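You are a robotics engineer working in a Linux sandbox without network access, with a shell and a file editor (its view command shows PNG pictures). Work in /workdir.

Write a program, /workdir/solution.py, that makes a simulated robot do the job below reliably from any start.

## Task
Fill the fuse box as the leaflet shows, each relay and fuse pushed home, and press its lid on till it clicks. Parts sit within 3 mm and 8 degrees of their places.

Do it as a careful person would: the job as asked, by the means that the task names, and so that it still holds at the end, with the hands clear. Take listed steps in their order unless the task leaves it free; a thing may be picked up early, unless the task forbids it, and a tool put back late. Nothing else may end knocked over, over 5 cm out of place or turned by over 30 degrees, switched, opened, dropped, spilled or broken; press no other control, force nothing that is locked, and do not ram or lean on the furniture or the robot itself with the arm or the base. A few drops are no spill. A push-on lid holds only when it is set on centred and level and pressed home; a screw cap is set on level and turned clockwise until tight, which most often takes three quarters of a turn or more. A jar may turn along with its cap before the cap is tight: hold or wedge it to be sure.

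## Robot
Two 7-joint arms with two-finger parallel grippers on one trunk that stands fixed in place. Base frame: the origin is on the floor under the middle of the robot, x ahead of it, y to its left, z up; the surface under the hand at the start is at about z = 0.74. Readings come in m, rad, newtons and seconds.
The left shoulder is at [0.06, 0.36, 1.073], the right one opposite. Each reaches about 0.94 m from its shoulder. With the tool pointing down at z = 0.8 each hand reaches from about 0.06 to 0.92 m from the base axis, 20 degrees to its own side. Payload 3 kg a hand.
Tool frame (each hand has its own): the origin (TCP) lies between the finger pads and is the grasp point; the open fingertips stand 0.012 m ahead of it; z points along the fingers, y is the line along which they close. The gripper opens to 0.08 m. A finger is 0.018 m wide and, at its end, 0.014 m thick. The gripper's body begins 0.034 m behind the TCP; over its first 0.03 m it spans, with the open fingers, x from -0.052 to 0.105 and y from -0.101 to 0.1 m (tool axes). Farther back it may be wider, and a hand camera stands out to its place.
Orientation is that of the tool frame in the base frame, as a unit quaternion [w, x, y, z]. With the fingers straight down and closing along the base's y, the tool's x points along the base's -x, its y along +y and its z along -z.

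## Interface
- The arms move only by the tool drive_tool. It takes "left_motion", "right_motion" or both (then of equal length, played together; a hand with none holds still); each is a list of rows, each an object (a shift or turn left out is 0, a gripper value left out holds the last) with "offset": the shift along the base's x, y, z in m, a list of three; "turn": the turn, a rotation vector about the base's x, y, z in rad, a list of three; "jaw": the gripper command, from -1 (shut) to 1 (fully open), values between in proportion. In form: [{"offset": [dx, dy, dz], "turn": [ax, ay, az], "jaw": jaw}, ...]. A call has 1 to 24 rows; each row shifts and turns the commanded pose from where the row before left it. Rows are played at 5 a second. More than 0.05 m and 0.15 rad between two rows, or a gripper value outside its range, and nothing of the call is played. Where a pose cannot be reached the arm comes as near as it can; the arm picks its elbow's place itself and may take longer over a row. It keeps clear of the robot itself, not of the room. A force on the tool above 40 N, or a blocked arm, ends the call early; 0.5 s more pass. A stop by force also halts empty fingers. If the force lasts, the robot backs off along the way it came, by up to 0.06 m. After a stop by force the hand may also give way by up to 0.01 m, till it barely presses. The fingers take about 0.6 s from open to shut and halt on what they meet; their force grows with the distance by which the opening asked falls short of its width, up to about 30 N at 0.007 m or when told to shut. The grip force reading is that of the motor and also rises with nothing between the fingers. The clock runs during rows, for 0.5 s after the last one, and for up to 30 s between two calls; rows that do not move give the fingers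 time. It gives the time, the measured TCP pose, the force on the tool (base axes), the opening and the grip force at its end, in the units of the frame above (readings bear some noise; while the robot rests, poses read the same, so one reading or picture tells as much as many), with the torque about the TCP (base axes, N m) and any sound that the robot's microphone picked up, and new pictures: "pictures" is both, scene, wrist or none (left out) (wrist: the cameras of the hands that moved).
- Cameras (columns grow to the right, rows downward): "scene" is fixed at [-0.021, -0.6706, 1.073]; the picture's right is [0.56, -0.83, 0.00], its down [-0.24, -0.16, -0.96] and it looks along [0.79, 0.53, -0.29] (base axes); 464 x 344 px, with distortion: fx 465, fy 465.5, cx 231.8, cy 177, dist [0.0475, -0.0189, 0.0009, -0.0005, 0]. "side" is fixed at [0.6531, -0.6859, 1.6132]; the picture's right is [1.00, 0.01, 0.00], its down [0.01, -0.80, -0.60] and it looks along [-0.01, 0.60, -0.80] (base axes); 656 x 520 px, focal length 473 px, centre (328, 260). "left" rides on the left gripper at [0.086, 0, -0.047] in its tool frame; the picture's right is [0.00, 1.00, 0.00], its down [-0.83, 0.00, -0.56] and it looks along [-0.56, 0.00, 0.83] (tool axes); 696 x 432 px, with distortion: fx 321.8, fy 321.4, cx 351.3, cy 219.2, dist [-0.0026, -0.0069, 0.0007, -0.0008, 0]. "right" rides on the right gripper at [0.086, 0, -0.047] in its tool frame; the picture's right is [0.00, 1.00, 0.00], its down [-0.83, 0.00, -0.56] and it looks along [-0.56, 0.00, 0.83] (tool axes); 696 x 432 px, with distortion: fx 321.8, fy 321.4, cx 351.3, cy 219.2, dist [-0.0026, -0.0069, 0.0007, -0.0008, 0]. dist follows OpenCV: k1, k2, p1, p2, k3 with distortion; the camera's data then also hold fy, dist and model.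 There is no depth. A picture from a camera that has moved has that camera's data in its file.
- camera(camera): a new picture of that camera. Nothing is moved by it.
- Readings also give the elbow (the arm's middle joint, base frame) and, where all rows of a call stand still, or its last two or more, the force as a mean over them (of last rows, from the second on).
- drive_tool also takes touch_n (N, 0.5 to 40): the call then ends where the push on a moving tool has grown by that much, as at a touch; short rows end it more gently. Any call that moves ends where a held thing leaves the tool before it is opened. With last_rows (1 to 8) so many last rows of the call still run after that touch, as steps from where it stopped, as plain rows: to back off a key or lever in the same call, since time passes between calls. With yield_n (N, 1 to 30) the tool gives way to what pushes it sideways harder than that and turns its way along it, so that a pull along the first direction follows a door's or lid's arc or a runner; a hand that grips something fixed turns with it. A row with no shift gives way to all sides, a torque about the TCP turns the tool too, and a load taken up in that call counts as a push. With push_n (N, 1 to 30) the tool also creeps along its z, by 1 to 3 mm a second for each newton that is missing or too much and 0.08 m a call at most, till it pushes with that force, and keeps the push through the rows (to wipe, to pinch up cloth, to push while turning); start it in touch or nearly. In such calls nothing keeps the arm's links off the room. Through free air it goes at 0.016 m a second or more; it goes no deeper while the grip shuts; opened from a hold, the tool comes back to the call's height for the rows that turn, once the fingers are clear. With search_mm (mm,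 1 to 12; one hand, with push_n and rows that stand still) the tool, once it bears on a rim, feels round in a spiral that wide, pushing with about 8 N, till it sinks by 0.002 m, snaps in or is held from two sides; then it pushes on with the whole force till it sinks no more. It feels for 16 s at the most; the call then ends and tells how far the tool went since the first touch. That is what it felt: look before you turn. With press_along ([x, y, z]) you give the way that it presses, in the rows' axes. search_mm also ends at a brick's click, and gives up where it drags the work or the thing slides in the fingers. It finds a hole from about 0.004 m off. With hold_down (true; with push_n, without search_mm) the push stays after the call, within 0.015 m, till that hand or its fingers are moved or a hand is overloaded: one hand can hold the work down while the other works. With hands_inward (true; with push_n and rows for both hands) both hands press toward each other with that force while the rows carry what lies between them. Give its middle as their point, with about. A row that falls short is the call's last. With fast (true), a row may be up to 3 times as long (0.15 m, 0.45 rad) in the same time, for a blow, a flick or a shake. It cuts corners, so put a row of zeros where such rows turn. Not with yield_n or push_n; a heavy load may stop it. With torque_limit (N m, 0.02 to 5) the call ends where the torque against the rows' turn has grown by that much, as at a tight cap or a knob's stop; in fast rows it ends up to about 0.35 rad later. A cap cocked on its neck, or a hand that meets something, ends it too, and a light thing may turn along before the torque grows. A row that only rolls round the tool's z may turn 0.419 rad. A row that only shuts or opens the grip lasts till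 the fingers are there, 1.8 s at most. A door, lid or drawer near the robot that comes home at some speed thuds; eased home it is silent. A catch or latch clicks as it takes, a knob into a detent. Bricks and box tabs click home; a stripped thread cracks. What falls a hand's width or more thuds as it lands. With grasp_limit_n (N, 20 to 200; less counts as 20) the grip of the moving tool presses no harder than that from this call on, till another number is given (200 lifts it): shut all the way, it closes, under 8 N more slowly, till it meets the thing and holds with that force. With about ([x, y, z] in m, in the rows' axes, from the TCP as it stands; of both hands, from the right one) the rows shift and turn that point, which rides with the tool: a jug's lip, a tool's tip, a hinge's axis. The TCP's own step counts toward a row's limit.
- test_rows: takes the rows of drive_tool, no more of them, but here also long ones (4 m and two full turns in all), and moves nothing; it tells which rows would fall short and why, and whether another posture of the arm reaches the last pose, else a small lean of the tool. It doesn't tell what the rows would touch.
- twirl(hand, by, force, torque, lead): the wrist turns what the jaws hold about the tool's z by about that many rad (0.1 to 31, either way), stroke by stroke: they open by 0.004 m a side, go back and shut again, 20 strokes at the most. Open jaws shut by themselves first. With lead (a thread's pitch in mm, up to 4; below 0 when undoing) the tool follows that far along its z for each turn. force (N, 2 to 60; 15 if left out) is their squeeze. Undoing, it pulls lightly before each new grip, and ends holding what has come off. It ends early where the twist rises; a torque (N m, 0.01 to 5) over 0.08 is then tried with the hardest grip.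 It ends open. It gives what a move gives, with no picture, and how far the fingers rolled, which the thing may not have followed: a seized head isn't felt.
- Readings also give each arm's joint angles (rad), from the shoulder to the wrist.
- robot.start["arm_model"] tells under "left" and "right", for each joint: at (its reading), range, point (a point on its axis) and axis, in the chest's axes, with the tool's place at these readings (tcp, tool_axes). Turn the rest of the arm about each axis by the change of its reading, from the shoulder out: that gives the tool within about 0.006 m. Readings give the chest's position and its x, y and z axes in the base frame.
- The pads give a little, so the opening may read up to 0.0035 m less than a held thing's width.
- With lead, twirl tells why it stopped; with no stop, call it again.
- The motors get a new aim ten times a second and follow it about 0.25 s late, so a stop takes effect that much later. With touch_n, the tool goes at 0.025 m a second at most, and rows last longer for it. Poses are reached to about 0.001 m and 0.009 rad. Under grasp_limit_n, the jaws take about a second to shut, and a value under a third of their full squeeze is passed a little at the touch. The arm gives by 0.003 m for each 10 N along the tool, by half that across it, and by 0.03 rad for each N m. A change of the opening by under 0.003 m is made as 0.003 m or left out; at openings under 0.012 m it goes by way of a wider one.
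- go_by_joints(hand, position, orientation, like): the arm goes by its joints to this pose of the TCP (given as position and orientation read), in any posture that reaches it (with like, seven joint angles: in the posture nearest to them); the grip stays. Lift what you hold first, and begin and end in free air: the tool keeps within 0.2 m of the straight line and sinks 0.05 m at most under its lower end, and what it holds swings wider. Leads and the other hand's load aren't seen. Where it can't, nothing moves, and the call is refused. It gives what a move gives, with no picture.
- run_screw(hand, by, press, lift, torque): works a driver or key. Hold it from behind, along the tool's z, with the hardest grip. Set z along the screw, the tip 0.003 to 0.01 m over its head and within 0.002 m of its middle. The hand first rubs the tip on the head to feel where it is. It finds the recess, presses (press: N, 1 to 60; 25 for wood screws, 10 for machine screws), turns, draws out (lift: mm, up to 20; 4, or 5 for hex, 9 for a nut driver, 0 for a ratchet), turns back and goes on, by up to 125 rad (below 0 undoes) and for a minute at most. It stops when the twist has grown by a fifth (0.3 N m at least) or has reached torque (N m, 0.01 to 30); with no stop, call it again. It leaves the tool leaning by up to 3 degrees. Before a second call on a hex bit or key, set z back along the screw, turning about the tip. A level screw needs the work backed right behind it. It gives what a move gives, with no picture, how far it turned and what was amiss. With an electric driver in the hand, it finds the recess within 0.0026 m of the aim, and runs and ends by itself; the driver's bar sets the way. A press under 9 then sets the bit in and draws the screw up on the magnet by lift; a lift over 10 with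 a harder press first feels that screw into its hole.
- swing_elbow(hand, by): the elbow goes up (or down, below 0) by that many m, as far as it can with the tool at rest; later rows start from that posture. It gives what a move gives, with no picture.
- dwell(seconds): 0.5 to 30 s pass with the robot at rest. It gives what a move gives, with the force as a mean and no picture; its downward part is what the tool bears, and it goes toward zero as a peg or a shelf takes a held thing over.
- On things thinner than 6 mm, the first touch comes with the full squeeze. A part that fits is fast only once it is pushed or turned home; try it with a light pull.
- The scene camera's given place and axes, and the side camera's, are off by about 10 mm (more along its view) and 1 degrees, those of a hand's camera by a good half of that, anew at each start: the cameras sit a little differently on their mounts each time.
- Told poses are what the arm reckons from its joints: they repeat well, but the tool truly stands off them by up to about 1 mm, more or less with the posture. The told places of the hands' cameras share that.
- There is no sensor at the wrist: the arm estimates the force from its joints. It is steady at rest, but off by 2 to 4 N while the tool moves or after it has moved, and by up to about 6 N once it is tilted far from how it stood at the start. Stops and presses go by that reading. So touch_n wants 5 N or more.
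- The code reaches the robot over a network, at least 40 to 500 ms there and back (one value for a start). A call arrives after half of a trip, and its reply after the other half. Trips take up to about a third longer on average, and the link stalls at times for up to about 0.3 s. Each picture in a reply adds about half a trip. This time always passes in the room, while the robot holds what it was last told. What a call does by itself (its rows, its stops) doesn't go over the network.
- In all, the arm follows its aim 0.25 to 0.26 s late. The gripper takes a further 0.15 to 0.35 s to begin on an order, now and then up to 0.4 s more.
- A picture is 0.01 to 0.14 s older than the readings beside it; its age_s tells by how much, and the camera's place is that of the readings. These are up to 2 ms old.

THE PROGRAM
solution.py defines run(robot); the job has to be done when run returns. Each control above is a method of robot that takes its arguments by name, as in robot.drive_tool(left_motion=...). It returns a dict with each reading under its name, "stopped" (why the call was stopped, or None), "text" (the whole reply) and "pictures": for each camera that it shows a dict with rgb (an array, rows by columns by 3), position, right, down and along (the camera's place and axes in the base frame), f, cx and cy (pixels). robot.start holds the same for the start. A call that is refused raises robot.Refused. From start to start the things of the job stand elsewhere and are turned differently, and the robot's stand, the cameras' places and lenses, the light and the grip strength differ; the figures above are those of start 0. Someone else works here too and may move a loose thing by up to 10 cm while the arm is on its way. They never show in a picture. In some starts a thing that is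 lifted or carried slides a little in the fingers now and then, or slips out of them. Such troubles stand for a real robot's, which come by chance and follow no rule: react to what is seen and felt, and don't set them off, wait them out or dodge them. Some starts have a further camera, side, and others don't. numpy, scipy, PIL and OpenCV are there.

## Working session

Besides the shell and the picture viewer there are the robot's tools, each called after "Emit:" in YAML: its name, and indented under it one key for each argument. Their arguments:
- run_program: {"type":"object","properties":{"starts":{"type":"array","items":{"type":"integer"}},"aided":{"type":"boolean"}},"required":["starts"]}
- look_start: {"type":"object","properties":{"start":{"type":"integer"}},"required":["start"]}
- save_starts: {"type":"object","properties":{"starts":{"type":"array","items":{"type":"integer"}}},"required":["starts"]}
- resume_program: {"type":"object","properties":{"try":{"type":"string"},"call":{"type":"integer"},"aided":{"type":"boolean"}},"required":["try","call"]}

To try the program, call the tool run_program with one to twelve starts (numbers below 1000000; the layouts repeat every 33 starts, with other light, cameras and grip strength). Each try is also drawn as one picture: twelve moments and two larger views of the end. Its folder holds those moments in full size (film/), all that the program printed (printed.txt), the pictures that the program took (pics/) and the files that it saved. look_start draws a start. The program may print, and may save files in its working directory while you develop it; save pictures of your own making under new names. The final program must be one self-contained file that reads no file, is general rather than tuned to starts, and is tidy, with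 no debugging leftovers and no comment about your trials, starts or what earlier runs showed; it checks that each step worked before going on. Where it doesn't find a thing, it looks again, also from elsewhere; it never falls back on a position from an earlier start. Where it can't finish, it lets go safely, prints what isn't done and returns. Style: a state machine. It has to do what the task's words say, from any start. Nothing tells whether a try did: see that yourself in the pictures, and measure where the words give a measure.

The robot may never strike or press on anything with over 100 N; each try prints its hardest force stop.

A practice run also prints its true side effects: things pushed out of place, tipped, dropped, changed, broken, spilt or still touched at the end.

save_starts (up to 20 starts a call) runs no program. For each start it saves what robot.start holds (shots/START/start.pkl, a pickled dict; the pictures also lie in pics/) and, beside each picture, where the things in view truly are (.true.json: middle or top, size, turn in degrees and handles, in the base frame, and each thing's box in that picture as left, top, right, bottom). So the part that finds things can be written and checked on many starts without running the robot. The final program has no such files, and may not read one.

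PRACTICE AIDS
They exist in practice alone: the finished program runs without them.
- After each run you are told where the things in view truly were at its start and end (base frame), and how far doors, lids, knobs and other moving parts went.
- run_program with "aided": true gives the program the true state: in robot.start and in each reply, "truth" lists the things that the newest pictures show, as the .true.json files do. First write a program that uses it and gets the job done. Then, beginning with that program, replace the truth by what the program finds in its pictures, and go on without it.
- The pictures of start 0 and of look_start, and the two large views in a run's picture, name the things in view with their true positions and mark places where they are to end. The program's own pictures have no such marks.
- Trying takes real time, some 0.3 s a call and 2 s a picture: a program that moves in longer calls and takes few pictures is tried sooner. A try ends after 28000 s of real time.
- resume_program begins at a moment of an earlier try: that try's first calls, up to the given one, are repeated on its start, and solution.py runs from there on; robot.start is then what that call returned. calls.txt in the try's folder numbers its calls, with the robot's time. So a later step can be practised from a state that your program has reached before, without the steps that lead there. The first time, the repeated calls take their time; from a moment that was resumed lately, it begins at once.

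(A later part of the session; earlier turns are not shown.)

Emit:
run_program:
  starts: [0,2,5,28,4,6,9,10,11,12]

```text
start 0: the program ran to its end; ended at 565 s after 252 calls; force stops 0; side effects: none; picture: runs/015_start0/film.png
truly, at the start (base frame, m): square relay middle [0.673, 0.345, 0.754], turned -75.0 degrees; square relay middle [0.764, -0.128, 0.754], turned -171.0 degrees; square relay middle [0.738, 0.312, 0.754], turned 67.0 degrees; square relay middle [0.785, 0.008, 0.754], turned -113.0 degrees; narrow relay middle [0.786, 0.143, 0.748], turned -112.0 degrees; narrow relay middle [0.492, -0.003, 0.748], turned 152.0 degrees; narrow relay middle [0.696, 0.102, 0.752], turned -165.0 degrees; cartridge fuse middle [0.438, -0.225, 0.746], turned -131.0 degrees; cartridge fuse middle [0.503, -0.127, 0.746], turned 102.0 degrees; cartridge fuse middle [0.507, -0.22, 0.746], turned 65.0 degrees; cartridge fuse middle [0.755, -0.386, 0.746], turned -73.0 degrees; cartridge fuse middle [0.547, -0.311, 0.746], turned -68.0 degrees; maxi fuse middle [0.731, -0.467, 0.744], turned -91.0 degrees; maxi fuse middle [0.781, -0.201, 0.744], turned -99.0 degrees; maxi fuse middle [0.624, -0.206, 0.747], turned 90.0 degrees; maxi fuse middle [0.658, -0.46, 0.744], turned 88.0 degrees
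truly, at the end (base frame, m): square relay middle [0.68, -0.078, 0.798], turned -90.0 degrees; square relay middle [0.578, -0.088, 0.804], turned -162.0 degrees; square relay middle [0.68, 0.03, 0.798], turned 180.0 degrees; square relay middle [0.68, -0.024, 0.798], turned -180.0 degrees; narrow relay middle [0.786, 0.143, 0.748], turned -112.0 degrees; narrow relay middle [0.492, -0.003, 0.748], turned 152.0 degrees; narrow relay middle [0.696, 0.102, 0.752], turned -165.0 degrees; cartridge fuse middle [0.438, -0.225, 0.746], turned -131.0 degrees; cartridge fuse middle [0.503, -0.127, 0.746], turned 102.0 degrees; cartridge fuse middle [0.507, -0.22, 0.746], turned 65.0 degrees; cartridge fuse middle [0.755, -0.386, 0.746], turned -73.0 degrees; cartridge fuse middle [0.547, -0.311, 0.746], turned -68.0 degrees; maxi fuse middle [0.731, -0.467, 0.744], turned -91.0 degrees; maxi fuse middle [0.785, -0.2, 0.744], turned -96.0 degrees; maxi fuse middle [0.754, -0.204, 0.744], turned 1.0 degrees; maxi fuse middle [0.658, -0.46, 0.744], turned 88.0 degrees
seated 3 snaps 3 clock 564.0 real 695 DRAG max True [130.0 0.0] [129.0 1.000] 20; FOUND False []; INT HAND_OVER 138 the held thing left the tool; ; FOUND False [('green', 'max', np.float64(0.84), [745, -204, 748], [1.0, -0.0, 0.0]), ('grey', 'squ', np.float64(0.58), [581, -84, 805], [1.0, -0.0, -0.0])]; INT HAND_OVER 203 the held thing left the tool; ; FOUND False [('black', 'squ', np.float64(0.87), [355, 216, 754], [1.0, 0.0, 0.0])]; Traceback (most recent call last):
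  File "solution.py", line 2119, in run
    try: job.run()
         ~~~~~~~^^
  File "solution.py", line 1545, in run
    state = getattr(self, state.name.lower())()
  File "solution.py", line 1806, in approach
    seen = find_again(part, self.arms.look(planned.hand), scene.bench, scene.screen() + scene.parts_but(part))
  File "solution.py", line 845, in find_again
    seen = fit_part(kind, part.colour, part.middle, [view] + part.views * int(unmoved), bench, screen, stances,
                    level=level if level > 10 * MM else 0.0)
  File "solution.py", line 815, in fit_part
    spreads = [(3, 3, 5, 14, 14, 10)] * (level > 0) + spreads
              ~~~~~~~~~~~~~~~~~~~~~~~~^~~~~~~~~~~~~
TypeError: can't multiply sequence by non-int of type 'numpy.bool'

start 2: the program ran to its end; ended at 1525 s after 873 calls; force stops 0; side effects: none; picture: runs/015_start2/film.png
truly, at the start (base frame, m): square relay middle [0.445, 0.206, 0.754], turned 0.0 degrees; square relay middle [0.808, -0.125, 0.754], turned -129.0 degrees; square relay middle [0.806, 0.185, 0.754], turned 91.0 degrees; square relay middle [0.476, -0.021, 0.754], turned 21.0 degrees; narrow relay middle [0.608, 0.105, 0.753], turned -23.0 degrees; narrow relay middle [0.444, 0.109, 0.748], turned -21.0 degrees; narrow relay middle [0.618, 0.371, 0.748], turned -114.0 degrees; cartridge fuse middle [0.433, -0.13, 0.746], turned 70.0 degrees; cartridge fuse middle [0.465, -0.3, 0.746], turned 180.0 degrees; cartridge fuse middle [0.38, -0.287, 0.746], turned 180.0 degrees; cartridge fuse middle [0.758, -0.065, 0.746], turned 67.0 degrees; cartridge fuse middle [0.532, -0.105, 0.75], turned 180.0 degrees; maxi fuse middle [0.482, -0.251, 0.744], turned -178.0 degrees; maxi fuse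 middle [0.637, -0.427, 0.744], turned 44.0 degrees; maxi fuse middle [0.566, -0.402, 0.746], turned -166.0 degrees; maxi fuse middle [0.66, -0.196, 0.749], turned -91.0 degrees
truly, at the end (base frame, m): square relay middle [0.68, 0.031, 0.798], turned 180.0 degrees; square relay middle [0.68, -0.131, 0.798], turned 180.0 degrees; square relay middle [0.679, -0.077, 0.798], turned -180.0 degrees; square relay middle [0.68, -0.023, 0.798], turned 180.0 degrees; narrow relay middle [0.636, 0.045, 0.798], turned 0.0 degrees; narrow relay middle [0.636, 0.016, 0.798], turned 0.0 degrees; narrow relay middle [0.636, -0.013, 0.798], turned 180.0 degrees; cartridge fuse middle [0.636, -0.046, 0.796], turned -180.0 degrees; cartridge fuse middle [0.635, -0.071, 0.795], turned -180.0 degrees; cartridge fuse middle [0.635, -0.096, 0.796], turned -180.0 degrees; cartridge fuse middle [0.635, -0.121, 0.795], turned 180.0 degrees; cartridge fuse middle [0.635, -0.146, 0.796], turned 180.0 degrees; maxi fuse middle [0.592, 0.04, 0.794], turned 180.0 degrees; maxi fuse middle [0.592, 0.004, 0.794], turned 180.0 degrees; maxi fuse middle [0.591, -0.104, 0.794], turned 180.0 degrees; maxi fuse middle [0.592, -0.068, 0.794], turned 180.0 degrees
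All parts are pushed home and the lid is on.
seated 18 snaps 19 clock 1524.5 real 1788 INT PICK 87 the held thing left the tool; ; FOUND False [('grey', 'squ', np.float64(0.78), [478, -21, 754], [1.0, 0.0, 0.0])]; SLID 624; EMPTY 695; FOUND False [('green', 'max', np.float64(0.84), [565, -392, 750], [1.0, 0.1, 0.0])]; INT TAKE_LID 807 the held thing left the tool; ; INT SET_LID 814 the hand is empty; LIDMOVED 830; LID True [-0.400 -0.300 -2.3]

start 5: the program ran to its end; ended at 1538 s after 870 calls; force stops 1, the hardest at 40 N; side effects: none; picture: runs/015_start5/film.png
truly, at the start (base frame, m): square relay middle [0.462, 0.307, 0.754], turned -42.0 degrees; square relay middle [0.753, -0.002, 0.754], turned -175.0 degrees; square relay middle [0.722, 0.128, 0.754], turned 14.0 degrees; square relay middle [0.454, -0.04, 0.754], turned 17.0 degrees; narrow relay middle [0.753, 0.185, 0.748], turned -157.0 degrees; narrow relay middle [0.41, 0.06, 0.748], turned -117.0 degrees; narrow relay middle [0.481, 0.03, 0.752], turned 3.0 degrees; cartridge fuse middle [0.441, -0.096, 0.746], turned 37.0 degrees; cartridge fuse middle [0.598, -0.199, 0.746], turned -171.0 degrees; cartridge fuse middle [0.743, -0.066, 0.746], turned -17.0 degrees; cartridge fuse middle [0.557, -0.198, 0.747], turned -99.0 degrees; cartridge fuse middle [0.485, -0.438, 0.746], turned 26.0 degrees; maxi fuse middle [0.655, -0.459, 0.744], turned -92.0 degrees; maxi fuse middle [0.455, -0.371, 0.744], turned 99.0 degrees; maxi fuse middle [0.465, -0.21, 0.744], turned -130.0 degrees; maxi fuse middle [0.411, -0.183, 0.744], turned 0.0 degrees
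truly, at the end (base frame, m): square relay middle [0.629, -0.077, 0.798], turned -180.0 degrees; square relay middle [0.628, -0.131, 0.798], turned 180.0 degrees; square relay middle [0.629, 0.031, 0.798], turned 180.0 degrees; square relay middle [0.629, -0.023, 0.798], turned -180.0 degrees; narrow relay middle [0.585, 0.045, 0.798], turned -180.0 degrees; narrow relay middle [0.585, 0.016, 0.798], turned 0.0 degrees; narrow relay middle [0.584, -0.013, 0.798], turned 0.0 degrees; cartridge fuse middle [0.584, -0.121, 0.796], turned -180.0 degrees; cartridge fuse middle [0.584, -0.071, 0.795], turned 0.0 degrees; cartridge fuse middle [0.584, -0.096, 0.796], turned 180.0 degrees; cartridge fuse middle [0.584, -0.046, 0.795], turned -180.0 degrees; cartridge fuse middle [0.584, -0.146, 0.796], turned -180.0 degrees; maxi fuse middle [0.541, 0.04, 0.794], turned 180.0 degrees; maxi fuse middle [0.541, 0.004, 0.794], turned 180.0 degrees; maxi fuse middle [0.54, -0.104, 0.794], turned 180.0 degrees; maxi fuse middle [0.54, -0.068, 0.794], turned 180.0 degrees
All parts are pushed home and the lid is on.
seated 18 snaps 19 clock 1538.0 real 1839 DRAG car True [-56.0 -32.0] [-56.0 -32.0] 20; FOUND False [('pink', 'car', np.float64(0.94), [497, -225, 747], [0.0, 1.0, 0.0])]; WOUND 121; PRESS True 1.3; INT HAND_OVER 434 the held thing left the tool; ; FOUND False [('green', 'car', np.float64(0.74), [455, 113, 747], [0.0, 1.0, 0.0])]; LID True [0.100 -0.400 4.7]

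start 28: the program ran to its end; ended at 1572 s after 887 calls; force stops 0; side effects: none; picture: runs/015_start28/film.png
truly, at the start (base frame, m): square relay middle [0.645, 0.425, 0.754], turned -19.0 degrees; square relay middle [0.634, 0.156, 0.761], turned 91.0 degrees; square relay middle [0.785, 0.149, 0.754], turned -136.0 degrees; square relay middle [0.558, 0.231, 0.754], turned -152.0 degrees; narrow relay middle [0.539, 0.151, 0.75], turned 178.0 degrees; narrow relay middle [0.795, 0.265, 0.748], turned -30.0 degrees; narrow relay middle [0.534, 0.356, 0.748], turned 77.0 degrees; cartridge fuse middle [0.515, -0.226, 0.746], turned 58.0 degrees; cartridge fuse middle [0.548, -0.172, 0.746], turned -141.0 degrees; cartridge fuse middle [0.757, -0.163, 0.746], turned 131.0 degrees; cartridge fuse middle [0.731, -0.247, 0.746], turned 94.0 degrees; cartridge fuse middle [0.7, -0.399, 0.746], turned 120.0 degrees; maxi fuse middle [0.577, -0.357, 0.747], turned -138.0 degrees; maxi fuse middle [0.495, -0.046, 0.744], turned 26.0 degrees; maxi fuse middle [0.793, 0.012, 0.744], turned 63.0 degrees; maxi fuse middle [0.793, -0.066, 0.744], turned -59.0 degrees
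truly, at the end (base frame, m): square relay middle [0.679, -0.027, 0.798], turned 180.0 degrees; square relay middle [0.679, -0.081, 0.798], turned -180.0 degrees; square relay middle [0.68, 0.081, 0.798], turned 180.0 degrees; square relay middle [0.679, 0.027, 0.798], turned 180.0 degrees; narrow relay middle [0.635, 0.037, 0.798], turned -179.0 degrees; narrow relay middle [0.636, 0.066, 0.798], turned 0.0 degrees; narrow relay middle [0.636, 0.095, 0.798], turned 0.0 degrees; cartridge fuse middle [0.635, 0.004, 0.795], turned 180.0 degrees; cartridge fuse middle [0.635, -0.096, 0.796], turned 0.0 degrees; cartridge fuse middle [0.635, -0.046, 0.796], turned 0.0 degrees; cartridge fuse middle [0.635, -0.071, 0.795], turned 180.0 degrees; cartridge fuse middle [0.635, -0.021, 0.796], turned 180.0 degrees; maxi fuse middle [0.592, 0.09, 0.794], turned 180.0 degrees; maxi fuse middle [0.591, 0.054, 0.794], turned 180.0 degrees; maxi fuse middle [0.591, -0.054, 0.794], turned 180.0 degrees; maxi fuse middle [0.591, -0.018, 0.794], turned 180.0 degrees
All parts are pushed home and the lid is on.
seated 18 snaps 19 clock 1572.4 real 1979 MISS 276 brown nar 9.3; INT HAND_OVER 412 the held thing left the tool; ; FOUND False [('yellow', 'car', np.float64(0.9), [348, -87, 746], [1.0, 0.0, 0.0])]; INT HAND_OVER 518 the held thing left the tool; ; FOUND False [('green', 'car', np.float64(0.73), [403, -155, 746], [1.0, 0.0, 0.0])]; INT INSERT 725 the held thing left the tool; ; FOUND False [('blue', 'max', np.float64(0.85), [487, 12, 745], [1.0, 0.0, 0.0])]; LID True [-1.200 0.500 -1.300]

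start 4: the program ran to its end; ended at 1037 s after 579 calls; force stops 0; side effects: none; picture: runs/015_start4/film.png
truly, at the start (base frame, m): square relay middle [0.771, 0.252, 0.754], turned 25.0 degrees; square relay middle [0.788, -0.02, 0.754], turned -17.0 degrees; square relay middle [0.475, 0.297, 0.754], turned -91.0 degrees; square relay middle [0.447, 0.057, 0.754], turned 35.0 degrees; narrow relay middle [0.486, -0.023, 0.748], turned 167.0 degrees; narrow relay middle [0.781, 0.047, 0.748], turned 118.0 degrees; narrow relay middle [0.716, 0.116, 0.748], turned 88.0 degrees; cartridge fuse middle [0.617, -0.463, 0.746], turned 59.0 degrees; cartridge fuse middle [0.416, -0.246, 0.746], turned 131.0 degrees; cartridge fuse middle [0.627, -0.201, 0.752], turned -1.0 degrees; cartridge fuse middle [0.742, -0.401, 0.746], turned -112.0 degrees; cartridge fuse middle [0.48, -0.42, 0.746], turned -42.0 degrees; maxi fuse middle [0.493, -0.191, 0.744], turned 159.0 degrees; maxi fuse middle [0.789, -0.14, 0.744], turned 2.0 degrees; maxi fuse middle [0.442, -0.108, 0.744], turned 29.0 degrees; maxi fuse middle [0.45, -0.334, 0.744], turned 143.0 degrees
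truly, at the end (base frame, m): square relay middle [0.679, -0.077, 0.798], turned -180.0 degrees; square relay middle [0.679, -0.131, 0.798], turned 180.0 degrees; square relay middle [0.679, 0.031, 0.798], turned 180.0 degrees; square relay middle [0.679, -0.023, 0.798], turned 180.0 degrees; narrow relay middle [0.635, 0.045, 0.798], turned -180.0 degrees; narrow relay middle [0.635, 0.016, 0.798], turned 1.0 degrees; narrow relay middle [0.635, -0.014, 0.798], turned 0.0 degrees; cartridge fuse middle [0.635, -0.121, 0.795], turned 180.0 degrees; cartridge fuse middle [0.608, -0.072, 0.796], turned 161.0 degrees; cartridge fuse middle [0.635, -0.096, 0.796], turned 180.0 degrees; cartridge fuse middle [0.635, -0.046, 0.795], turned 180.0 degrees; cartridge fuse middle [0.635, -0.071, 0.797], turned -180.0 degrees; maxi fuse middle [0.493, -0.191, 0.744], turned 159.0 degrees; maxi fuse middle [0.802, -0.123, 0.744], turned 5.0 degrees; maxi fuse middle [0.442, -0.108, 0.744], turned 29.0 degrees; maxi fuse middle [0.45, -0.334, 0.744], turned 143.0 degrees
seated 11 snaps 11 clock 1036.3 real 1211 DRAG max True [10.0 17.0] [10.0 16.0] 20; FOUND False [('green', 'max', np.float64(0.86), [762, -106, 745], [1.0, 0.0, 0.0])]; DRAG max True [10.0 17.0] [11.0 17.0] 20; FOUND False [('yellow', 'max', np.float64(0.92), [796, -123, 745], [1.0, 0.0, 0.0])]; SLID 311; INT INSERT 434 the held thing left the tool; ; FOUND False [('green', 'car', np.float64(0.82), [607, -72, 798], [1.0, -0.2, -0.1])]; Traceback (most recent call last):
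  File "solution.py", line 2119, in run
    try: job.run()
         ~~~~~~~^^
  File "solution.py", line 1545, in run
    state = getattr(self, state.name.lower())()
  File "solution.py", line 1806, in approach
    seen = find_again(part, self.arms.look(planned.hand), scene.bench, scene.screen() + scene.parts_but(part))
  File "solution.py", line 845, in find_again
    seen = fit_part(kind, part.colour, part.middle, [view] + part.views * int(unmoved), bench, screen, stances,
                    level=level if level > 10 * MM else 0.0)
  File "solution.py", line 815, in fit_part
    spreads = [(3, 3, 5, 14, 14, 10)] * (level > 0) + spreads
              ~~~~~~~~~~~~~~~~~~~~~~~~^~~~~~~~~~~~~
TypeError: can't multiply sequence by non-int of type 'numpy.bool'

start 6: the program ran to its end; ended at 1209 s after 681 calls; force stops 0; side effects: none; picture: runs/015_start6/film.png
truly, at the start (base frame, m): square relay middle [0.346, 0.258, 0.754], turned 40.0 degrees; square relay middle [0.722, 0.007, 0.754], turned -136.0 degrees; square relay middle [0.498, 0.414, 0.754], turned 75.0 degrees; square relay middle [0.476, 0.237, 0.754], turned 59.0 degrees; narrow relay middle [0.721, 0.111, 0.748], turned -101.0 degrees; narrow relay middle [0.681, 0.38, 0.748], turned 49.0 degrees; narrow relay middle [0.734, 0.252, 0.748], turned 27.0 degrees; cartridge fuse middle [0.638, -0.149, 0.746], turned 171.0 degrees; cartridge fuse middle [0.46, -0.143, 0.746], turned -78.0 degrees; cartridge fuse middle [0.58, -0.368, 0.747], turned -66.0 degrees; cartridge fuse middle [0.716, -0.147, 0.746], turned 179.0 degrees; cartridge fuse middle [0.51, -0.264, 0.746], turned -88.0 degrees; maxi fuse middle [0.445, 0.017, 0.744], turned -125.0 degrees; maxi fuse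 middle [0.368, -0.189, 0.744], turned 44.0 degrees; maxi fuse middle [0.73, -0.036, 0.744], turned -108.0 degrees; maxi fuse middle [0.736, 0.064, 0.744], turned 176.0 degrees
truly, at the end (base frame, m): square relay middle [0.63, -0.027, 0.798], turned -180.0 degrees; square relay middle [0.63, -0.081, 0.798], turned 0.0 degrees; square relay middle [0.63, 0.081, 0.798], turned 179.0 degrees; square relay middle [0.63, 0.027, 0.798], turned -180.0 degrees; narrow relay middle [0.586, 0.095, 0.798], turned 0.0 degrees; narrow relay middle [0.586, 0.066, 0.798], turned 0.0 degrees; narrow relay middle [0.586, 0.037, 0.798], turned 0.0 degrees; cartridge fuse middle [0.682, -0.15, 0.746], turned 164.0 degrees; cartridge fuse middle [0.586, -0.021, 0.796], turned 180.0 degrees; cartridge fuse middle [0.59, -0.046, 0.799], turned -90.0 degrees; cartridge fuse middle [0.586, 0.004, 0.795], turned -180.0 degrees; cartridge fuse middle [0.51, -0.264, 0.746], turned -88.0 degrees; maxi fuse middle [0.445, 0.017, 0.744], turned -125.0 degrees; maxi fuse middle [0.368, -0.189, 0.744], turned 44.0 degrees; maxi fuse middle [0.39, -0.12, 0.744], turned -107.0 degrees; maxi fuse middle [0.38, 0.058, 0.744], turned 176.0 degrees
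seated 9 snaps 9 clock 1209.1 real 1498 DRAG car True [40.0 0.0] [39.0 -0.0] 20; FOUND False [('pink', 'car', np.float64(0.99), [685, -151, 747], [1.0, 0.1, -0.1])]; DRAG max True [0.0 -20.0] [2.0 -19.0] 22; FOUND False [('green', 'max', np.float64(0.96), [733, -50, 745], [1.0, 0.0, 0.0])]; DRAG squ True [20.0 0.0] [21.0 -0.0] 20; FOUND False [('grey', 'squ', np.float64(0.85), [750, 11, 754], [1.0, 0.0, 0.0])]; INT PICK 265 the held thing left the tool; ; FOUND False [('grey', 'squ', np.float64(0.8), [439, 167, 754], [1.0, 0.0, 0.0])]; SLID 555; NOHAND 555; MISS 593 yellow car 9.1; MISS 605 yellow car 9.3; PRESS False 7.0; FOUND False [('yellow', 'car', np.float64(0.89), [587, -46, 796], [0.8, 0.0, -0.6])]; Traceback (most recent call last):
  File "solution.py", line 2119, in run
    try: job.run()
         ~~~~~~~^^
  File "solution.py", line 1545, in run
    state = getattr(self, state.name.lower())()
  File "solution.py", line 1806, in approach
    seen = find_again(part, self.arms.look(planned.hand), scene.bench, scene.screen() + scene.parts_but(part))
  File "solution.py", line 845, in find_again
    seen = fit_part(kind, part.colour, part.middle, [view] + part.views * int(unmoved), bench, screen, stances,
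                    level=level if level > 10 * MM else 0.0)
  File "solution.py", line 815, in fit_part
    spreads = [(3, 3, 5, 14, 14, 10)] * (level > 0) + spreads
              ~~~~~~~~~~~~~~~~~~~~~~~~^~~~~~~~~~~~~
TypeError: can't multiply sequence by non-int of type 'numpy.bool'

start 9: the program ran to its end; ended at 1782 s after 915 calls; force stops 0; side effects: none; picture: runs/015_start9/film.png
truly, at the start (base frame, m): square relay middle [0.535, 0.147, 0.754], turned 104.0 degrees; square relay middle [0.792, 0.185, 0.754], turned 99.0 degrees; square relay middle [0.596, 0.373, 0.754], turned 68.0 degrees; square relay middle [0.715, 0.357, 0.754], turned -146.0 degrees; narrow relay middle [0.784, 0.101, 0.748], turned 65.0 degrees; narrow relay middle [0.561, 0.245, 0.748], turned 38.0 degrees; narrow relay middle [0.465, 0.149, 0.748], turned 114.0 degrees; cartridge fuse middle [0.555, -0.405, 0.746], turned -96.0 degrees; cartridge fuse middle [0.489, 0.031, 0.746], turned -33.0 degrees; cartridge fuse middle [0.513, -0.36, 0.746], turned -5.0 degrees; cartridge fuse middle [0.764, -0.391, 0.746], turned -102.0 degrees; cartridge fuse middle [0.758, -0.281, 0.746], turned 67.0 degrees; maxi fuse middle [0.63, -0.2, 0.749], turned -107.0 degrees; maxi fuse middle [0.812, -0.062, 0.744], turned -122.0 degrees; maxi fuse middle [0.771, -0.476, 0.744], turned 72.0 degrees; maxi fuse middle [0.537, -0.277, 0.744], turned -31.0 degrees
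truly, at the end (base frame, m): square relay middle [0.68, 0.031, 0.798], turned -180.0 degrees; square relay middle [0.679, -0.023, 0.798], turned 179.0 degrees; square relay middle [0.68, -0.077, 0.798], turned 90.0 degrees; square relay middle [0.679, -0.131, 0.798], turned -180.0 degrees; narrow relay middle [0.636, 0.044, 0.798], turned 0.0 degrees; narrow relay middle [0.636, 0.016, 0.798], turned 0.0 degrees; narrow relay middle [0.635, -0.013, 0.798], turned 0.0 degrees; cartridge fuse middle [0.635, -0.046, 0.796], turned 180.0 degrees; cartridge fuse middle [0.635, -0.071, 0.796], turned 180.0 degrees; cartridge fuse middle [0.635, -0.096, 0.796], turned -180.0 degrees; cartridge fuse middle [0.635, -0.121, 0.796], turned 0.0 degrees; cartridge fuse middle [0.635, -0.146, 0.796], turned -180.0 degrees; maxi fuse middle [0.592, 0.04, 0.794], turned 180.0 degrees; maxi fuse middle [0.591, 0.004, 0.794], turned 180.0 degrees; maxi fuse middle [0.591, -0.104, 0.795], turned 180.0 degrees; maxi fuse middle [0.591, -0.068, 0.794], turned 180.0 degrees
All parts are pushed home and the lid is on.
seated 18 snaps 19 clock 1781.9 real 2052 DRAG max True [-10.0 17.0] [-10.0 17.0] 20; FOUND False [('green', 'max', np.float64(0.83), [757, -463, 745], [1.0, 0.0, 0.0])]; DRAG nar True [-10.0 17.0] [-9.0 17.0] 20; FOUND False [('brown', 'nar', np.float64(0.89), [555, 260, 748], [0.0, 1.0, -0.0])]; INT PICK 159 the held thing left the tool; ; FOUND False [('black', 'squ', np.float64(0.66), [558, 326, 753], [0.0, 0.0, -1.0])]; UNSEEN 183; FOUND False [('black', 'squ', np.float64(0.74), [450, 234, 755], [1.0, 0.0, 0.0])]; INT HAND_OVER 475 the held thing left the tool; ; FOUND False [('pink', 'car', np.float64(0.97), [465, -185, 747], [1.0, 0.0, 0.0])]; DRAG None True [-50.0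 3.0] [-50.0 4.0] 22; DRAG None True [-20.0 23.0] [-19.0 22.0] 22; DRAG None True [-13.0 27.0] [-13.0 28.0] 22; WOUND 841; DRAG None True [-13.0 27.0] [-13.0 26.0] 22; DRAG None True [-28.0 10.0] [-27.0 10.0] 20; LID True [0.100 -0.600 -1.200]

start 10: the program ran to its end; ended at 86 s after 56 calls; force stops 0; side effects: none; picture: runs/015_start10/film.png
truly, at the start (base frame, m): square relay middle [0.659, 0.331, 0.754], turned -114.0 degrees; square relay middle [0.801, 0.058, 0.754], turned -78.0 degrees; square relay middle [0.836, -0.137, 0.754], turned 51.0 degrees; square relay middle [0.496, 0.043, 0.754], turned 94.0 degrees; narrow relay middle [0.516, 0.248, 0.748], turned -48.0 degrees; narrow relay middle [0.653, 0.103, 0.75], turned -104.0 degrees; narrow relay middle [0.818, 0.229, 0.748], turned 62.0 degrees; cartridge fuse middle [0.583, -0.139, 0.746], turned -58.0 degrees; cartridge fuse middle [0.546, 0.0, 0.746], turned -100.0 degrees; cartridge fuse middle [0.597, -0.352, 0.746], turned 122.0 degrees; cartridge fuse middle [0.69, -0.491, 0.746], turned 56.0 degrees; cartridge fuse middle [0.599, -0.406, 0.746], turned 127.0 degrees; maxi fuse middle [0.49, -0.092, 0.744], turned -62.0 degrees; maxi fuse middle [0.664, -0.199, 0.749], turned -90.0 degrees; maxi fuse middle [0.765, -0.415, 0.744], turned -113.0 degrees; maxi fuse middle [0.825, -0.021, 0.744], turned -53.0 degrees
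truly, at the end (base frame, m): square relay middle [0.659, 0.331, 0.754], turned -114.0 degrees; square relay middle [0.801, 0.058, 0.754], turned -78.0 degrees; square relay middle [0.836, -0.137, 0.754], turned 51.0 degrees; square relay middle [0.496, 0.043, 0.754], turned 94.0 degrees; narrow relay middle [0.516, 0.248, 0.748], turned -48.0 degrees; narrow relay middle [0.653, 0.103, 0.75], turned -104.0 degrees; narrow relay middle [0.818, 0.229, 0.748], turned 62.0 degrees; cartridge fuse middle [0.583, -0.139, 0.746], turned -58.0 degrees; cartridge fuse middle [0.546, 0.0, 0.746], turned -100.0 degrees; cartridge fuse middle [0.597, -0.352, 0.746], turned 122.0 degrees; cartridge fuse middle [0.69, -0.491, 0.746], turned 56.0 degrees; cartridge fuse middle [0.599, -0.406, 0.746], turned 127.0 degrees; maxi fuse middle [0.49, -0.092, 0.744], turned -62.0 degrees; maxi fuse middle [0.664, -0.199, 0.749], turned -90.0 degrees; maxi fuse middle [0.765, -0.415, 0.744], turned -113.0 degrees; maxi fuse middle [0.825, -0.021, 0.744], turned -53.0 degrees
Not done: the black square relay (socket at 44, 81 mm) is not in; the grey square relay (socket at 44, 27 mm) is not in; the black square relay (socket at 44, -27 mm) is not in; the grey square relay (socket at 44, -81 mm) is not in; the blue narrow relay (socket at 0, 95 mm) is not in; the brown narrow relay (socket at 0, 66 mm) is not in; the blue narrow relay (socket at 0, 37 mm) is not in; the pink cartridge fuse (socket at 0, 4 mm) is not in; the green cartridge fuse (socket at 0, -21 mm) is not in; the yellow cartridge fuse (socket at 0, -46 mm) is not in; the pink cartridge fuse (socket at 0, -71 mm) is not in; the green cartridge fuse (socket at 0, -96 mm) is not in; the red maxi fuse (socket at -44, 90 mm)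 is not in; the yellow maxi fuse (socket at -44, 54 mm) is not in; the green maxi fuse (socket at -44, 18 mm) is not in; the blue maxi fuse (socket at -44, -18 mm) is not in; the green maxi fuse (socket at -44, -54 mm) is not in; the orange maxi fuse (socket at -44, -90 mm) is not in; the lid is not on
seated 0 snaps 0 clock 85.9 real 106 INT CALIBRATE 17 fell short; INT CALIBRATE 35 fell short; INT CALIBRATE 53 fell short

start 11: the program ran to its end; ended at 1454 s after 849 calls; force stops 0; side effects: none; picture: runs/015_start11/film.png
truly, at the start (base frame, m): square relay middle [0.359, 0.032, 0.754], turned 171.0 degrees; square relay middle [0.705, 0.057, 0.754], turned 154.0 degrees; square relay middle [0.702, 0.226, 0.754], turned -9.0 degrees; square relay middle [0.71, -0.115, 0.754], turned -107.0 degrees; narrow relay middle [0.49, 0.202, 0.748], turned 164.0 degrees; narrow relay middle [0.724, -0.057, 0.748], turned -101.0 degrees; narrow relay middle [0.414, 0.058, 0.748], turned -172.0 degrees; cartridge fuse middle [0.498, -0.317, 0.746], turned 26.0 degrees; cartridge fuse middle [0.427, -0.144, 0.746], turned 58.0 degrees; cartridge fuse middle [0.463, -0.268, 0.746], turned 53.0 degrees; cartridge fuse middle [0.835, -0.254, 0.746], turned -70.0 degrees; cartridge fuse middle [0.7, -0.242, 0.747], turned -41.0 degrees; maxi fuse middle [0.362, -0.209, 0.744], turned 142.0 degrees; maxi fuse middle [0.497, -0.5, 0.744], turned -116.0 degrees; maxi fuse middle [0.591, -0.256, 0.747], turned 90.0 degrees; maxi fuse middle [0.708, -0.175, 0.744], turned 166.0 degrees
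truly, at the end (base frame, m): square relay middle [0.629, -0.019, 0.798], turned 180.0 degrees; square relay middle [0.629, -0.073, 0.798], turned -179.0 degrees; square relay middle [0.629, -0.127, 0.798], turned -180.0 degrees; square relay middle [0.629, -0.181, 0.798], turned -180.0 degrees; narrow relay middle [0.585, -0.063, 0.798], turned 0.0 degrees; narrow relay middle [0.585, -0.034, 0.798], turned 0.0 degrees; narrow relay middle [0.585, -0.005, 0.798], turned 180.0 degrees; cartridge fuse middle [0.585, -0.171, 0.795], turned 180.0 degrees; cartridge fuse middle [0.585, -0.121, 0.796], turned 180.0 degrees; cartridge fuse middle [0.585, -0.146, 0.796], turned -180.0 degrees; cartridge fuse middle [0.585, -0.096, 0.795], turned -180.0 degrees; cartridge fuse middle [0.585, -0.196, 0.796], turned -180.0 degrees; maxi fuse middle [0.541, -0.01, 0.794], turned -180.0 degrees; maxi fuse middle [0.541, -0.046, 0.794], turned -180.0 degrees; maxi fuse middle [0.541, -0.154, 0.794], turned -180.0 degrees; maxi fuse middle [0.541, -0.118, 0.794], turned -180.0 degrees
All parts are pushed home and the lid is on.
seated 18 snaps 19 clock 1453.7 real 1793 DRAG car True [-56.0 -33.0] [-55.0 -33.0] 24; FOUND False [('pink', 'car', np.float64(0.94), [773, -287, 746], [1.0, 0.0, 0.0])]; DRAG max True [-95.0 0.0] [-94.0 1.000] 21; FOUND False [('green', 'max', np.float64(0.82), [501, -259, 744], [1.0, -0.0, -0.0])]; LID True [-0.300 0.500 -0.400]

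start 12: the program ran to its end; ended at 1423 s after 842 calls; force stops 0; side effects: none; picture: runs/015_start12/film.png
truly, at the start (base frame, m): square relay middle [0.735, 0.193, 0.754], turned -23.0 degrees; square relay middle [0.752, -0.195, 0.754], turned -85.0 degrees; square relay middle [0.751, -0.052, 0.754], turned 90.0 degrees; square relay middle [0.758, 0.022, 0.754], turned 62.0 degrees; narrow relay middle [0.434, 0.287, 0.748], turned 123.0 degrees; narrow relay middle [0.699, -0.025, 0.748], turned -51.0 degrees; narrow relay middle [0.602, 0.309, 0.748], turned -8.0 degrees; cartridge fuse middle [0.479, -0.497, 0.746], turned 115.0 degrees; cartridge fuse middle [0.461, -0.136, 0.746], turned 95.0 degrees; cartridge fuse middle [0.608, -0.444, 0.75], turned -110.0 degrees; cartridge fuse middle [0.499, -0.366, 0.746], turned 68.0 degrees; cartridge fuse middle [0.447, -0.41, 0.746], turned 128.0 degrees; maxi fuse middle [0.711, -0.136, 0.744], turned -54.0 degrees; maxi fuse middle [0.659, -0.258, 0.748], turned 13.0 degrees; maxi fuse middle [0.424, -0.362, 0.744], turned 174.0 degrees; maxi fuse middle [0.458, -0.283, 0.744], turned -81.0 degrees
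truly, at the end (base frame, m): square relay middle [0.629, -0.019, 0.798], turned -180.0 degrees; square relay middle [0.629, -0.181, 0.798], turned -180.0 degrees; square relay middle [0.629, -0.127, 0.798], turned -180.0 degrees; square relay middle [0.629, -0.073, 0.798], turned 180.0 degrees; narrow relay middle [0.585, -0.005, 0.798], turned 0.0 degrees; narrow relay middle [0.585, -0.034, 0.798], turned 0.0 degrees; narrow relay middle [0.585, -0.063, 0.798], turned 0.0 degrees; cartridge fuse middle [0.585, -0.096, 0.795], turned -180.0 degrees; cartridge fuse middle [0.585, -0.196, 0.796], turned 180.0 degrees; cartridge fuse middle [0.585, -0.146, 0.795], turned 180.0 degrees; cartridge fuse middle [0.585, -0.171, 0.796], turned 180.0 degrees; cartridge fuse middle [0.585, -0.121, 0.795], turned -180.0 degrees; maxi fuse middle [0.541, -0.01, 0.794], turned -180.0 degrees; maxi fuse middle [0.541, -0.046, 0.794], turned -180.0 degrees; maxi fuse middle [0.541, -0.154, 0.794], turned -180.0 degrees; maxi fuse middle [0.541, -0.118, 0.794], turned -180.0 degrees
All parts are pushed home and the lid is on.
seated 18 snaps 19 clock 1423.2 real 1658 DRAG car True [5.0 -21.0] [4.0 -21.0] 21; FOUND False [('yellow', 'car', np.float64(0.92), [609, -454, 749], [1.0, -0.2, -0.1])]; LID True [0.300 -0.0 -2.1]
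```

```bash
cd /workdir && awk '/#54[0-9] /{p=1} p' runs/015_start6/log.txt | grep -v "^      #" | head -52 | cut -c1-200; awk '/#54[0-9] /{p=1} p' runs/015_start6/log.txt | grep -E "^      #(55[0-9]|57[5-9]|58[0-9]|59[3-9]|60[5-9]|61[0-9]|62[0-9]) " | cut -c1-130
```

```text
== PUT_DOWN 964.2 yellow cartridge fuse (socket at 0, -46 mm)
put [0.415 -0.240 0.755] [0.457 -0.185 -0.200] stopped in row 6 (right hand): the force on the tool changed by as much as was asked; the commanded pose now lies on the row's line, as far along as the 
== CHOOSE 970.6 yellow cartridge fuse (socket at 0, -46 mm)
== APPROACH 970.6 yellow cartridge fuse (socket at 0, -46 mm)
seen 0.91 [-0.276 0.211 0.0] [0.000 -0.000 0.179] [0.426 -0.235 0.746]
== PICK 971.9 yellow cartridge fuse (socket at 0, -46 mm)
grasp right True 0.0 0.014 0.026000000000000002 [0.0 -0.0 0.0]
descend [0.135 0.137 0.342] None
== HAND_OVER 979.1 yellow cartridge fuse (socket at 0, -46 mm)
held 0.77 [-2.7 -1.148 2.5] [-0.000 -9.1 -0.000] 0.0113
SLID 555
NOHAND 555
== PUT_DOWN 981.7 yellow cartridge fuse (socket at 0, -46 mm)
put [0.390 0.120 0.758] [-0.855 -0.127 -0.455] None
== CHOOSE 987.9 yellow cartridge fuse (socket at 0, -46 mm)
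== APPROACH 987.9 yellow cartridge fuse (socket at 0, -46 mm)
seen 0.84 [-0.182 -4.1 0.0] [-0.000 -0.000 0.458] [0.389 0.128 0.746]
== PICK 989.4 yellow cartridge fuse (socket at 0, -46 mm)
grasp right True 0.0 0.014 0.026000000000000002 [0.0 -0.0 0.0]
descend [0.137 -0.014 -0.471] None
== HAND_OVER 997.9 yellow cartridge fuse (socket at 0, -46 mm)
held 0.54 [-2.0 -0.523 -0.079] [-0.000 0.292 -0.000] 0.0113
offer score 0.54
offered [0.914 0.127 -0.146] [-0.069 0.104 0.013]
take [0.569 -0.366 -0.062] False
== INSERT 1016.9 yellow cartridge fuse (socket at 0, -46 mm)
unwind right [-0.445, -0.34, -0.22, 2.686, -0.103, 0.794, -0.929] [0.321 -0.427 0.010] None
held 0.46 [0.052 -0.609 2.0] [0.000 -0.070 -0.000] 0.0129
IN yellow cartridge fuse (socket at 0, -46 mm) left False [0.104 -0.344 11.8] [1.004 -1.6 9.1] [0.200 -0.200 0.300] 8.4
MISS 593 yellow car 9.1
== INSERT 1045.5 yellow cartridge fuse (socket at 0, -46 mm)
held 0.42 [0.110 -0.449 -0.091] [-0.000 0.005 0.000] 0.0129
IN yellow cartridge fuse (socket at 0, -46 mm) left False [0.169 0.132 11.7] [-1.6 2.1 9.3] [-1.000 -0.600 0.900] 6.2
MISS 605 yellow car 9.3
== PUT_DOWN 1061.8 yellow cartridge fuse (socket at 0, -46 mm)
put [0.390 0.180 0.763] [0.613 0.334 1.438] stopped in row 5 (left hand): the force on the tool changed by as much as was asked; the commanded pose now lies on the row's line, as far along as the tool
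== CHOOSE 1069.2 yellow cartridge fuse (socket at 0, -46 mm)
== APPROACH 1069.2 yellow cartridge fuse (socket at 0, -46 mm)
seen 0.77 [1.5 2.9 0.0] [0.000 0.000 -173.4] [0.394 0.194 0.747]
seen 0.70 [-2.0 -0.715 0.0] [0.0 0.0 -13.6] [0.392 0.193 0.747]
== PICK 1079.0 yellow cartridge fuse (socket at 0, -46 mm)
grasp left True 0.0 0.012 0.024 [0.0 -0.0 0.0]
descend [0.147 -0.007 1.122] None
== HAND_OVER 1092.3 yellow cartridge fuse (socket at 0, -46 mm)
held 0.50 [3.6 0.387 0.245] [0.000 -0.223 0.000] 0.0131
offer score 0.70
offered [-0.457 -0.062 -0.146] [-0.748 -0.288 0.076]
take [0.185 -0.594 -0.361] False
== INSERT 1114.2 yellow cartridge fuse (socket at 0, -46 mm)
unwind left [-0.447, -0.347, -0.22, 2.69, -0.108, 0.796, -0.927] [-0.496 -0.313 0.024] None
held 0.50 [0.388 0.002 -0.074] [-0.000 -0.106 -0.000] 0.0129
IN yellow cartridge fuse (socket at 0, -46 mm) right False [0.023 0.344 12.4] [-3.8 1.444 0.606] [-3.3 -3.5 8.0] 17.6
      #550 r 1 t974 [415.5 -240.0 781.7] F [0.700 0.700 -2.1] w26.0 q [0.3, 0.2, 0.0, 2.8, -0.1, 0.1, -0.1]  
      #551 r 10 t976 [415.4 -239.8 754.7] F [0.400 0.800 -1.7] w26.0 q [0.3, 0.4, 0.0, 2.7, -0.1, 0.0, -0.1]  
      #552 r 1 t978 [415.4 -239.8 754.6] F [0.400 0.900 -1.8] w11.3 q [0.3, 0.4, 0.0, 2.7, -0.1, 0.0, -0.1]  
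      #553 r 4 t979 [414.8 -240.0 814.5] F [0.500 1.300 -2.0] w11.3 q [0.3, 0.1, 0.1, 2.8, -0.0, 0.2, -0.1]  
      #554 r 9 t982 [394.2 0.172 850.7] F [2.0 1.400 -2.9] w11.3 q [0.4, 0.3, 0.4, 2.4, -0.2, 0.5, -0.6]  
      #556 r 3 t983 [389.2 119.9 818.1] F [2.0 0.900 -3.2] w11.3 q [0.7, 0.6, 0.3, 2.0, -0.4, 0.8, -0.3]  
      #557 r 1 t984 [389.3 120.4 773.3] F [1.9 1.5 -2.8] w11.3 q [0.7, 0.7, 0.3, 2.0, -0.4, 0.7, -0.3]  
      #558 r 6 t986 [389.1 119.9 757.4] F [1.000 1.7 -1.300] w11.3 q [0.7, 0.7, 0.3, 1.9, -0.4, 0.7, -0.3]  
      #559 r 1 t987 [389.1 119.9 757.5] F [1.000 1.7 -1.300] w21.2 q [0.7, 0.7, 0.3, 1.9, -0.4, 0.7, -0.3]  
      #575 l 2 t1007 [458.2 -10.6 904.1] F [-0.200 -0.500 -0.900] w20.0 q [0.4, 0.2, 0.3, 2.4, 1.5, 0.5, -0.7]  
      #576 l 1 t1009 [458.9 -12.4 906.4] F [0.0 -0.900 -0.900] w20.0 q [0.4, 0.2, 0.3, 2.4, 1.5, 0.5, -0.7]  
      #577 l 1 t1010 [458.7 -11.4 904.4] F [-0.500 -0.700 -1.5] w20.0 q [0.4, 0.2, 0.3, 2.4, 1.5, 0.5, -0.7]  
      #578 l 6 t1012 [458.2 -24.2 892.7] F [-0.600 -0.100 -1.9] w20.0 q [0.4, 0.3, 0.3, 2.3, 1.5, 0.5, -0.7]  
      #579 l 1 t1013 [458.3 -24.3 892.8] F [-0.700 -1.100 -1.000] w12.9 q [0.4, 0.3, 0.3, 2.3, 1.5, 0.5, -0.7]  
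      #580 r 1 t1015 [459.2 -49.0 880.0] F [-0.400 2.8 -1.5] w23.2 q [-0.8, 0.7, 1.3, 2.6, 0.7, 0.1, -1.9]  
      #581 l 1 t1016 [457.4 7.5 924.2] F [-1.5 -0.700 -1.8] w12.9 q [0.3, 0.1, 0.3, 2.4, 1.5, 0.6, -0.6]  
      #582 r 3 t1017 [458.5 -169.5 930.0] F [-0.400 0.300 -2.8] w23.2 q [-1.5, 0.6, 1.7, 2.7, 0.6, 0.4, -1.9]  
      #583 r 12 t1020 [368.9 -599.5 981.0] F [1.6 1.9 -3.0] w23.2 q [-2.8, 0.6, 2.1, 2.7, -0.6, 1.0, -0.5]  
      #584 l 14 t1030 [414.0 30.1 849.7] F [-0.400 -0.200 -0.400] w12.9 q [0.5, 0.2, 0.2, 2.4, -0.1, 0.5, -0.7]  
      #586 l 5 t1031 [584.7 -45.2 868.6] F [0.700 0.0 -0.800] w12.9 q [0.5, 0.6, 0.2, 1.8, -0.1, 0.8, -0.8]  
      #587 l 1 t1032 [585.1 -45.5 825.5] F [0.0 -0.400 -2.0] w12.9 q [0.5, 0.7, 0.2, 1.7, -0.2, 0.7, -0.8]  
      #588 l 5 t1041 [586.0 -46.8 822.8] F [0.200 -0.200 0.300] w12.9 q [0.5, 0.7, 0.2, 1.7, -0.2, 0.8, -0.8] stopped in row 5 (le
      #589 l 1 t1041 [585.9 -46.8 824.4] F [0.700 -0.800 -1.5] w12.9 q [0.5, 0.7, 0.2, 1.7, -0.2, 0.8, -0.8]  
      #593 l 1 t1044 [586.4 -47.3 837.3] F [0.500 -0.700 -2.0] w12.9 q [0.5, 0.7, 0.2, 1.7, -0.2, 0.8, -0.8]  
      #594 l 1 t1046 [585.1 -44.8 868.5] F [-0.500 -0.300 -1.200] w12.9 q [0.5, 0.6, 0.2, 1.8, -0.1, 0.8, -0.8]  
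      #595 l 5 t1047 [415.2 30.4 849.6] F [-0.600 -1.7 -0.600] w12.9 q [0.5, 0.2, 0.2, 2.4, -0.1, 0.5, -0.7]  
      #597 l 5 t1049 [585.6 -45.6 867.7] F [-0.700 -0.700 -1.6] w12.9 q [0.5, 0.6, 0.2, 1.8, -0.2, 0.8, -0.8]  
      #598 l 1 t1050 [585.5 -45.7 824.9] F [-0.400 -0.400 -1.5] w12.9 q [0.5, 0.7, 0.2, 1.7, -0.2, 0.7, -0.8]  
      #599 l 1 t1051 [585.2 -45.2 825.3] F [-0.800 -0.200 -0.600] w12.9 q [0.5, 0.7, 0.2, 1.8, -0.2, 0.7, -0.8]  
      #605 l 1 t1061 [583.9 -43.0 836.8] F [0.600 -0.400 -1.9] w12.9 q [0.5, 0.6, 0.2, 1.8, -0.2, 0.7, -0.8]  
      #606 l 1 t1062 [584.9 -44.4 867.4] F [0.300 -1.300 -1.7] w12.9 q [0.5, 0.6, 0.2, 1.8, -0.2, 0.8, -0.8]  
      #607 l 8 t1064 [390.4 180.7 822.2] F [4.3 -2.7 0.500] w12.9 q [0.8, 0.4, 0.0, 2.4, -0.8, 1.2, -0.3]  
      #608 l 2 t1065 [390.3 181.0 776.7] F [3.3 -3.5 0.800] w12.9 q [0.8, 0.5, 0.0, 2.4, -0.8, 1.1, -0.2]  
      #609 l 5 t1067 [390.6 180.3 764.8] F [4.7 -4.0 1.400] w12.9 q [0.8, 0.5, 0.0, 2.3, -0.8, 1.1, -0.2] stopped in row 5 (left h
      #610 l 1 t1068 [390.6 180.3 764.8] F [4.5 -3.8 1.000] w22.8 q [0.8, 0.5, 0.0, 2.3, -0.8, 1.1, -0.2]  
      #611 l 2 t1069 [390.4 180.6 824.1] F [3.4 -4.1 0.400] w22.8 q [0.8, 0.4, 0.0, 2.4, -0.8, 1.2, -0.3]  
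      #612 l 8 t1071 [394.4 203.5 814.4] F [1.300 -1.300 -1.8] w22.8 q [0.3, 0.1, 0.1, 2.8, -0.1, 0.2, -1.3]  
      #614 l 11 t1074 [369.8 601.2 980.0] F [0.0 -0.400 -1.200] w22.8 q [-0.4, -0.3, -0.3, 2.7, -0.1, 0.8, -0.9]  
      #615 r 18 t1079 [393.2 183.2 815.2] F [1.100 1.100 -2.4] w23.2 q [0.6, 0.7, 0.4, 1.9, -0.4, 0.7, -0.2]  
      #617 r 18 t1084 [369.4 -599.3 979.8] F [-0.300 1.200 -2.8] w23.2 q [-0.4, -0.3, -0.2, 2.7, -0.1, 0.8, -0.9]  
      #618 l 13 t1087 [387.3 182.2 798.9] F [0.100 -0.800 -2.2] w22.8 q [0.0, 0.2, 0.4, 2.8, -0.4, 0.2, 2.1]  
      #619 l 1 t1088 [388.5 181.8 780.8] F [0.100 -0.600 -1.100] w22.8 q [0.2, 0.3, 0.2, 2.8, -0.4, 0.1, 2.1]  
      #620 l 9 t1090 [388.7 182.0 755.5] F [1.400 -0.100 -0.900] w22.8 q [0.4, 0.3, 0.0, 2.7, -0.2, 0.1, 1.9]  
      #621 l 1 t1091 [388.6 181.8 755.5] F [1.300 0.0 -0.900] w13.1 q [0.4, 0.3, 0.0, 2.7, -0.2, 0.1, 1.9]  
      #622 l 4 t1092 [388.1 182.2 815.4] F [-0.700 1.300 -1.9] w13.1 q [0.5, 0.1, 0.0, 2.8, -0.0, 0.2, 1.8]  
      #623 l 23 t1098 [395.6 0.907 850.3] F [-0.100 -0.700 -1.400] w13.1 q [0.3, 0.3, 0.5, 2.4, -0.3, 0.5, -0.6]  
      #625 l 7 t1100 [460.2 49.8 880.2] F [-1.400 -1.200 -1.8] w13.1 q [-0.8, 0.8, 1.3, 2.6, 0.3, 0.0, -1.6]  
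      #626 r 14 t1105 [460.1 19.5 968.6] F [-0.500 2.4 -2.6] w20.2 q [1.0, 0.1, -0.3, 2.4, 1.4, 0.6, -2.0]  
      #628 r 2 t1106 [460.0 14.4 902.8] F [-0.100 0.200 -0.800] w20.2 q [0.9, 0.2, -0.3, 2.3, 1.6, 0.6, -2.3]  
      #629 r 1 t1107 [461.1 14.7 902.7] F [-0.600 0.100 -0.800] w20.2 q [0.9, 0.2, -0.3, 2.3, 1.6, 0.6, -2.3]  
```

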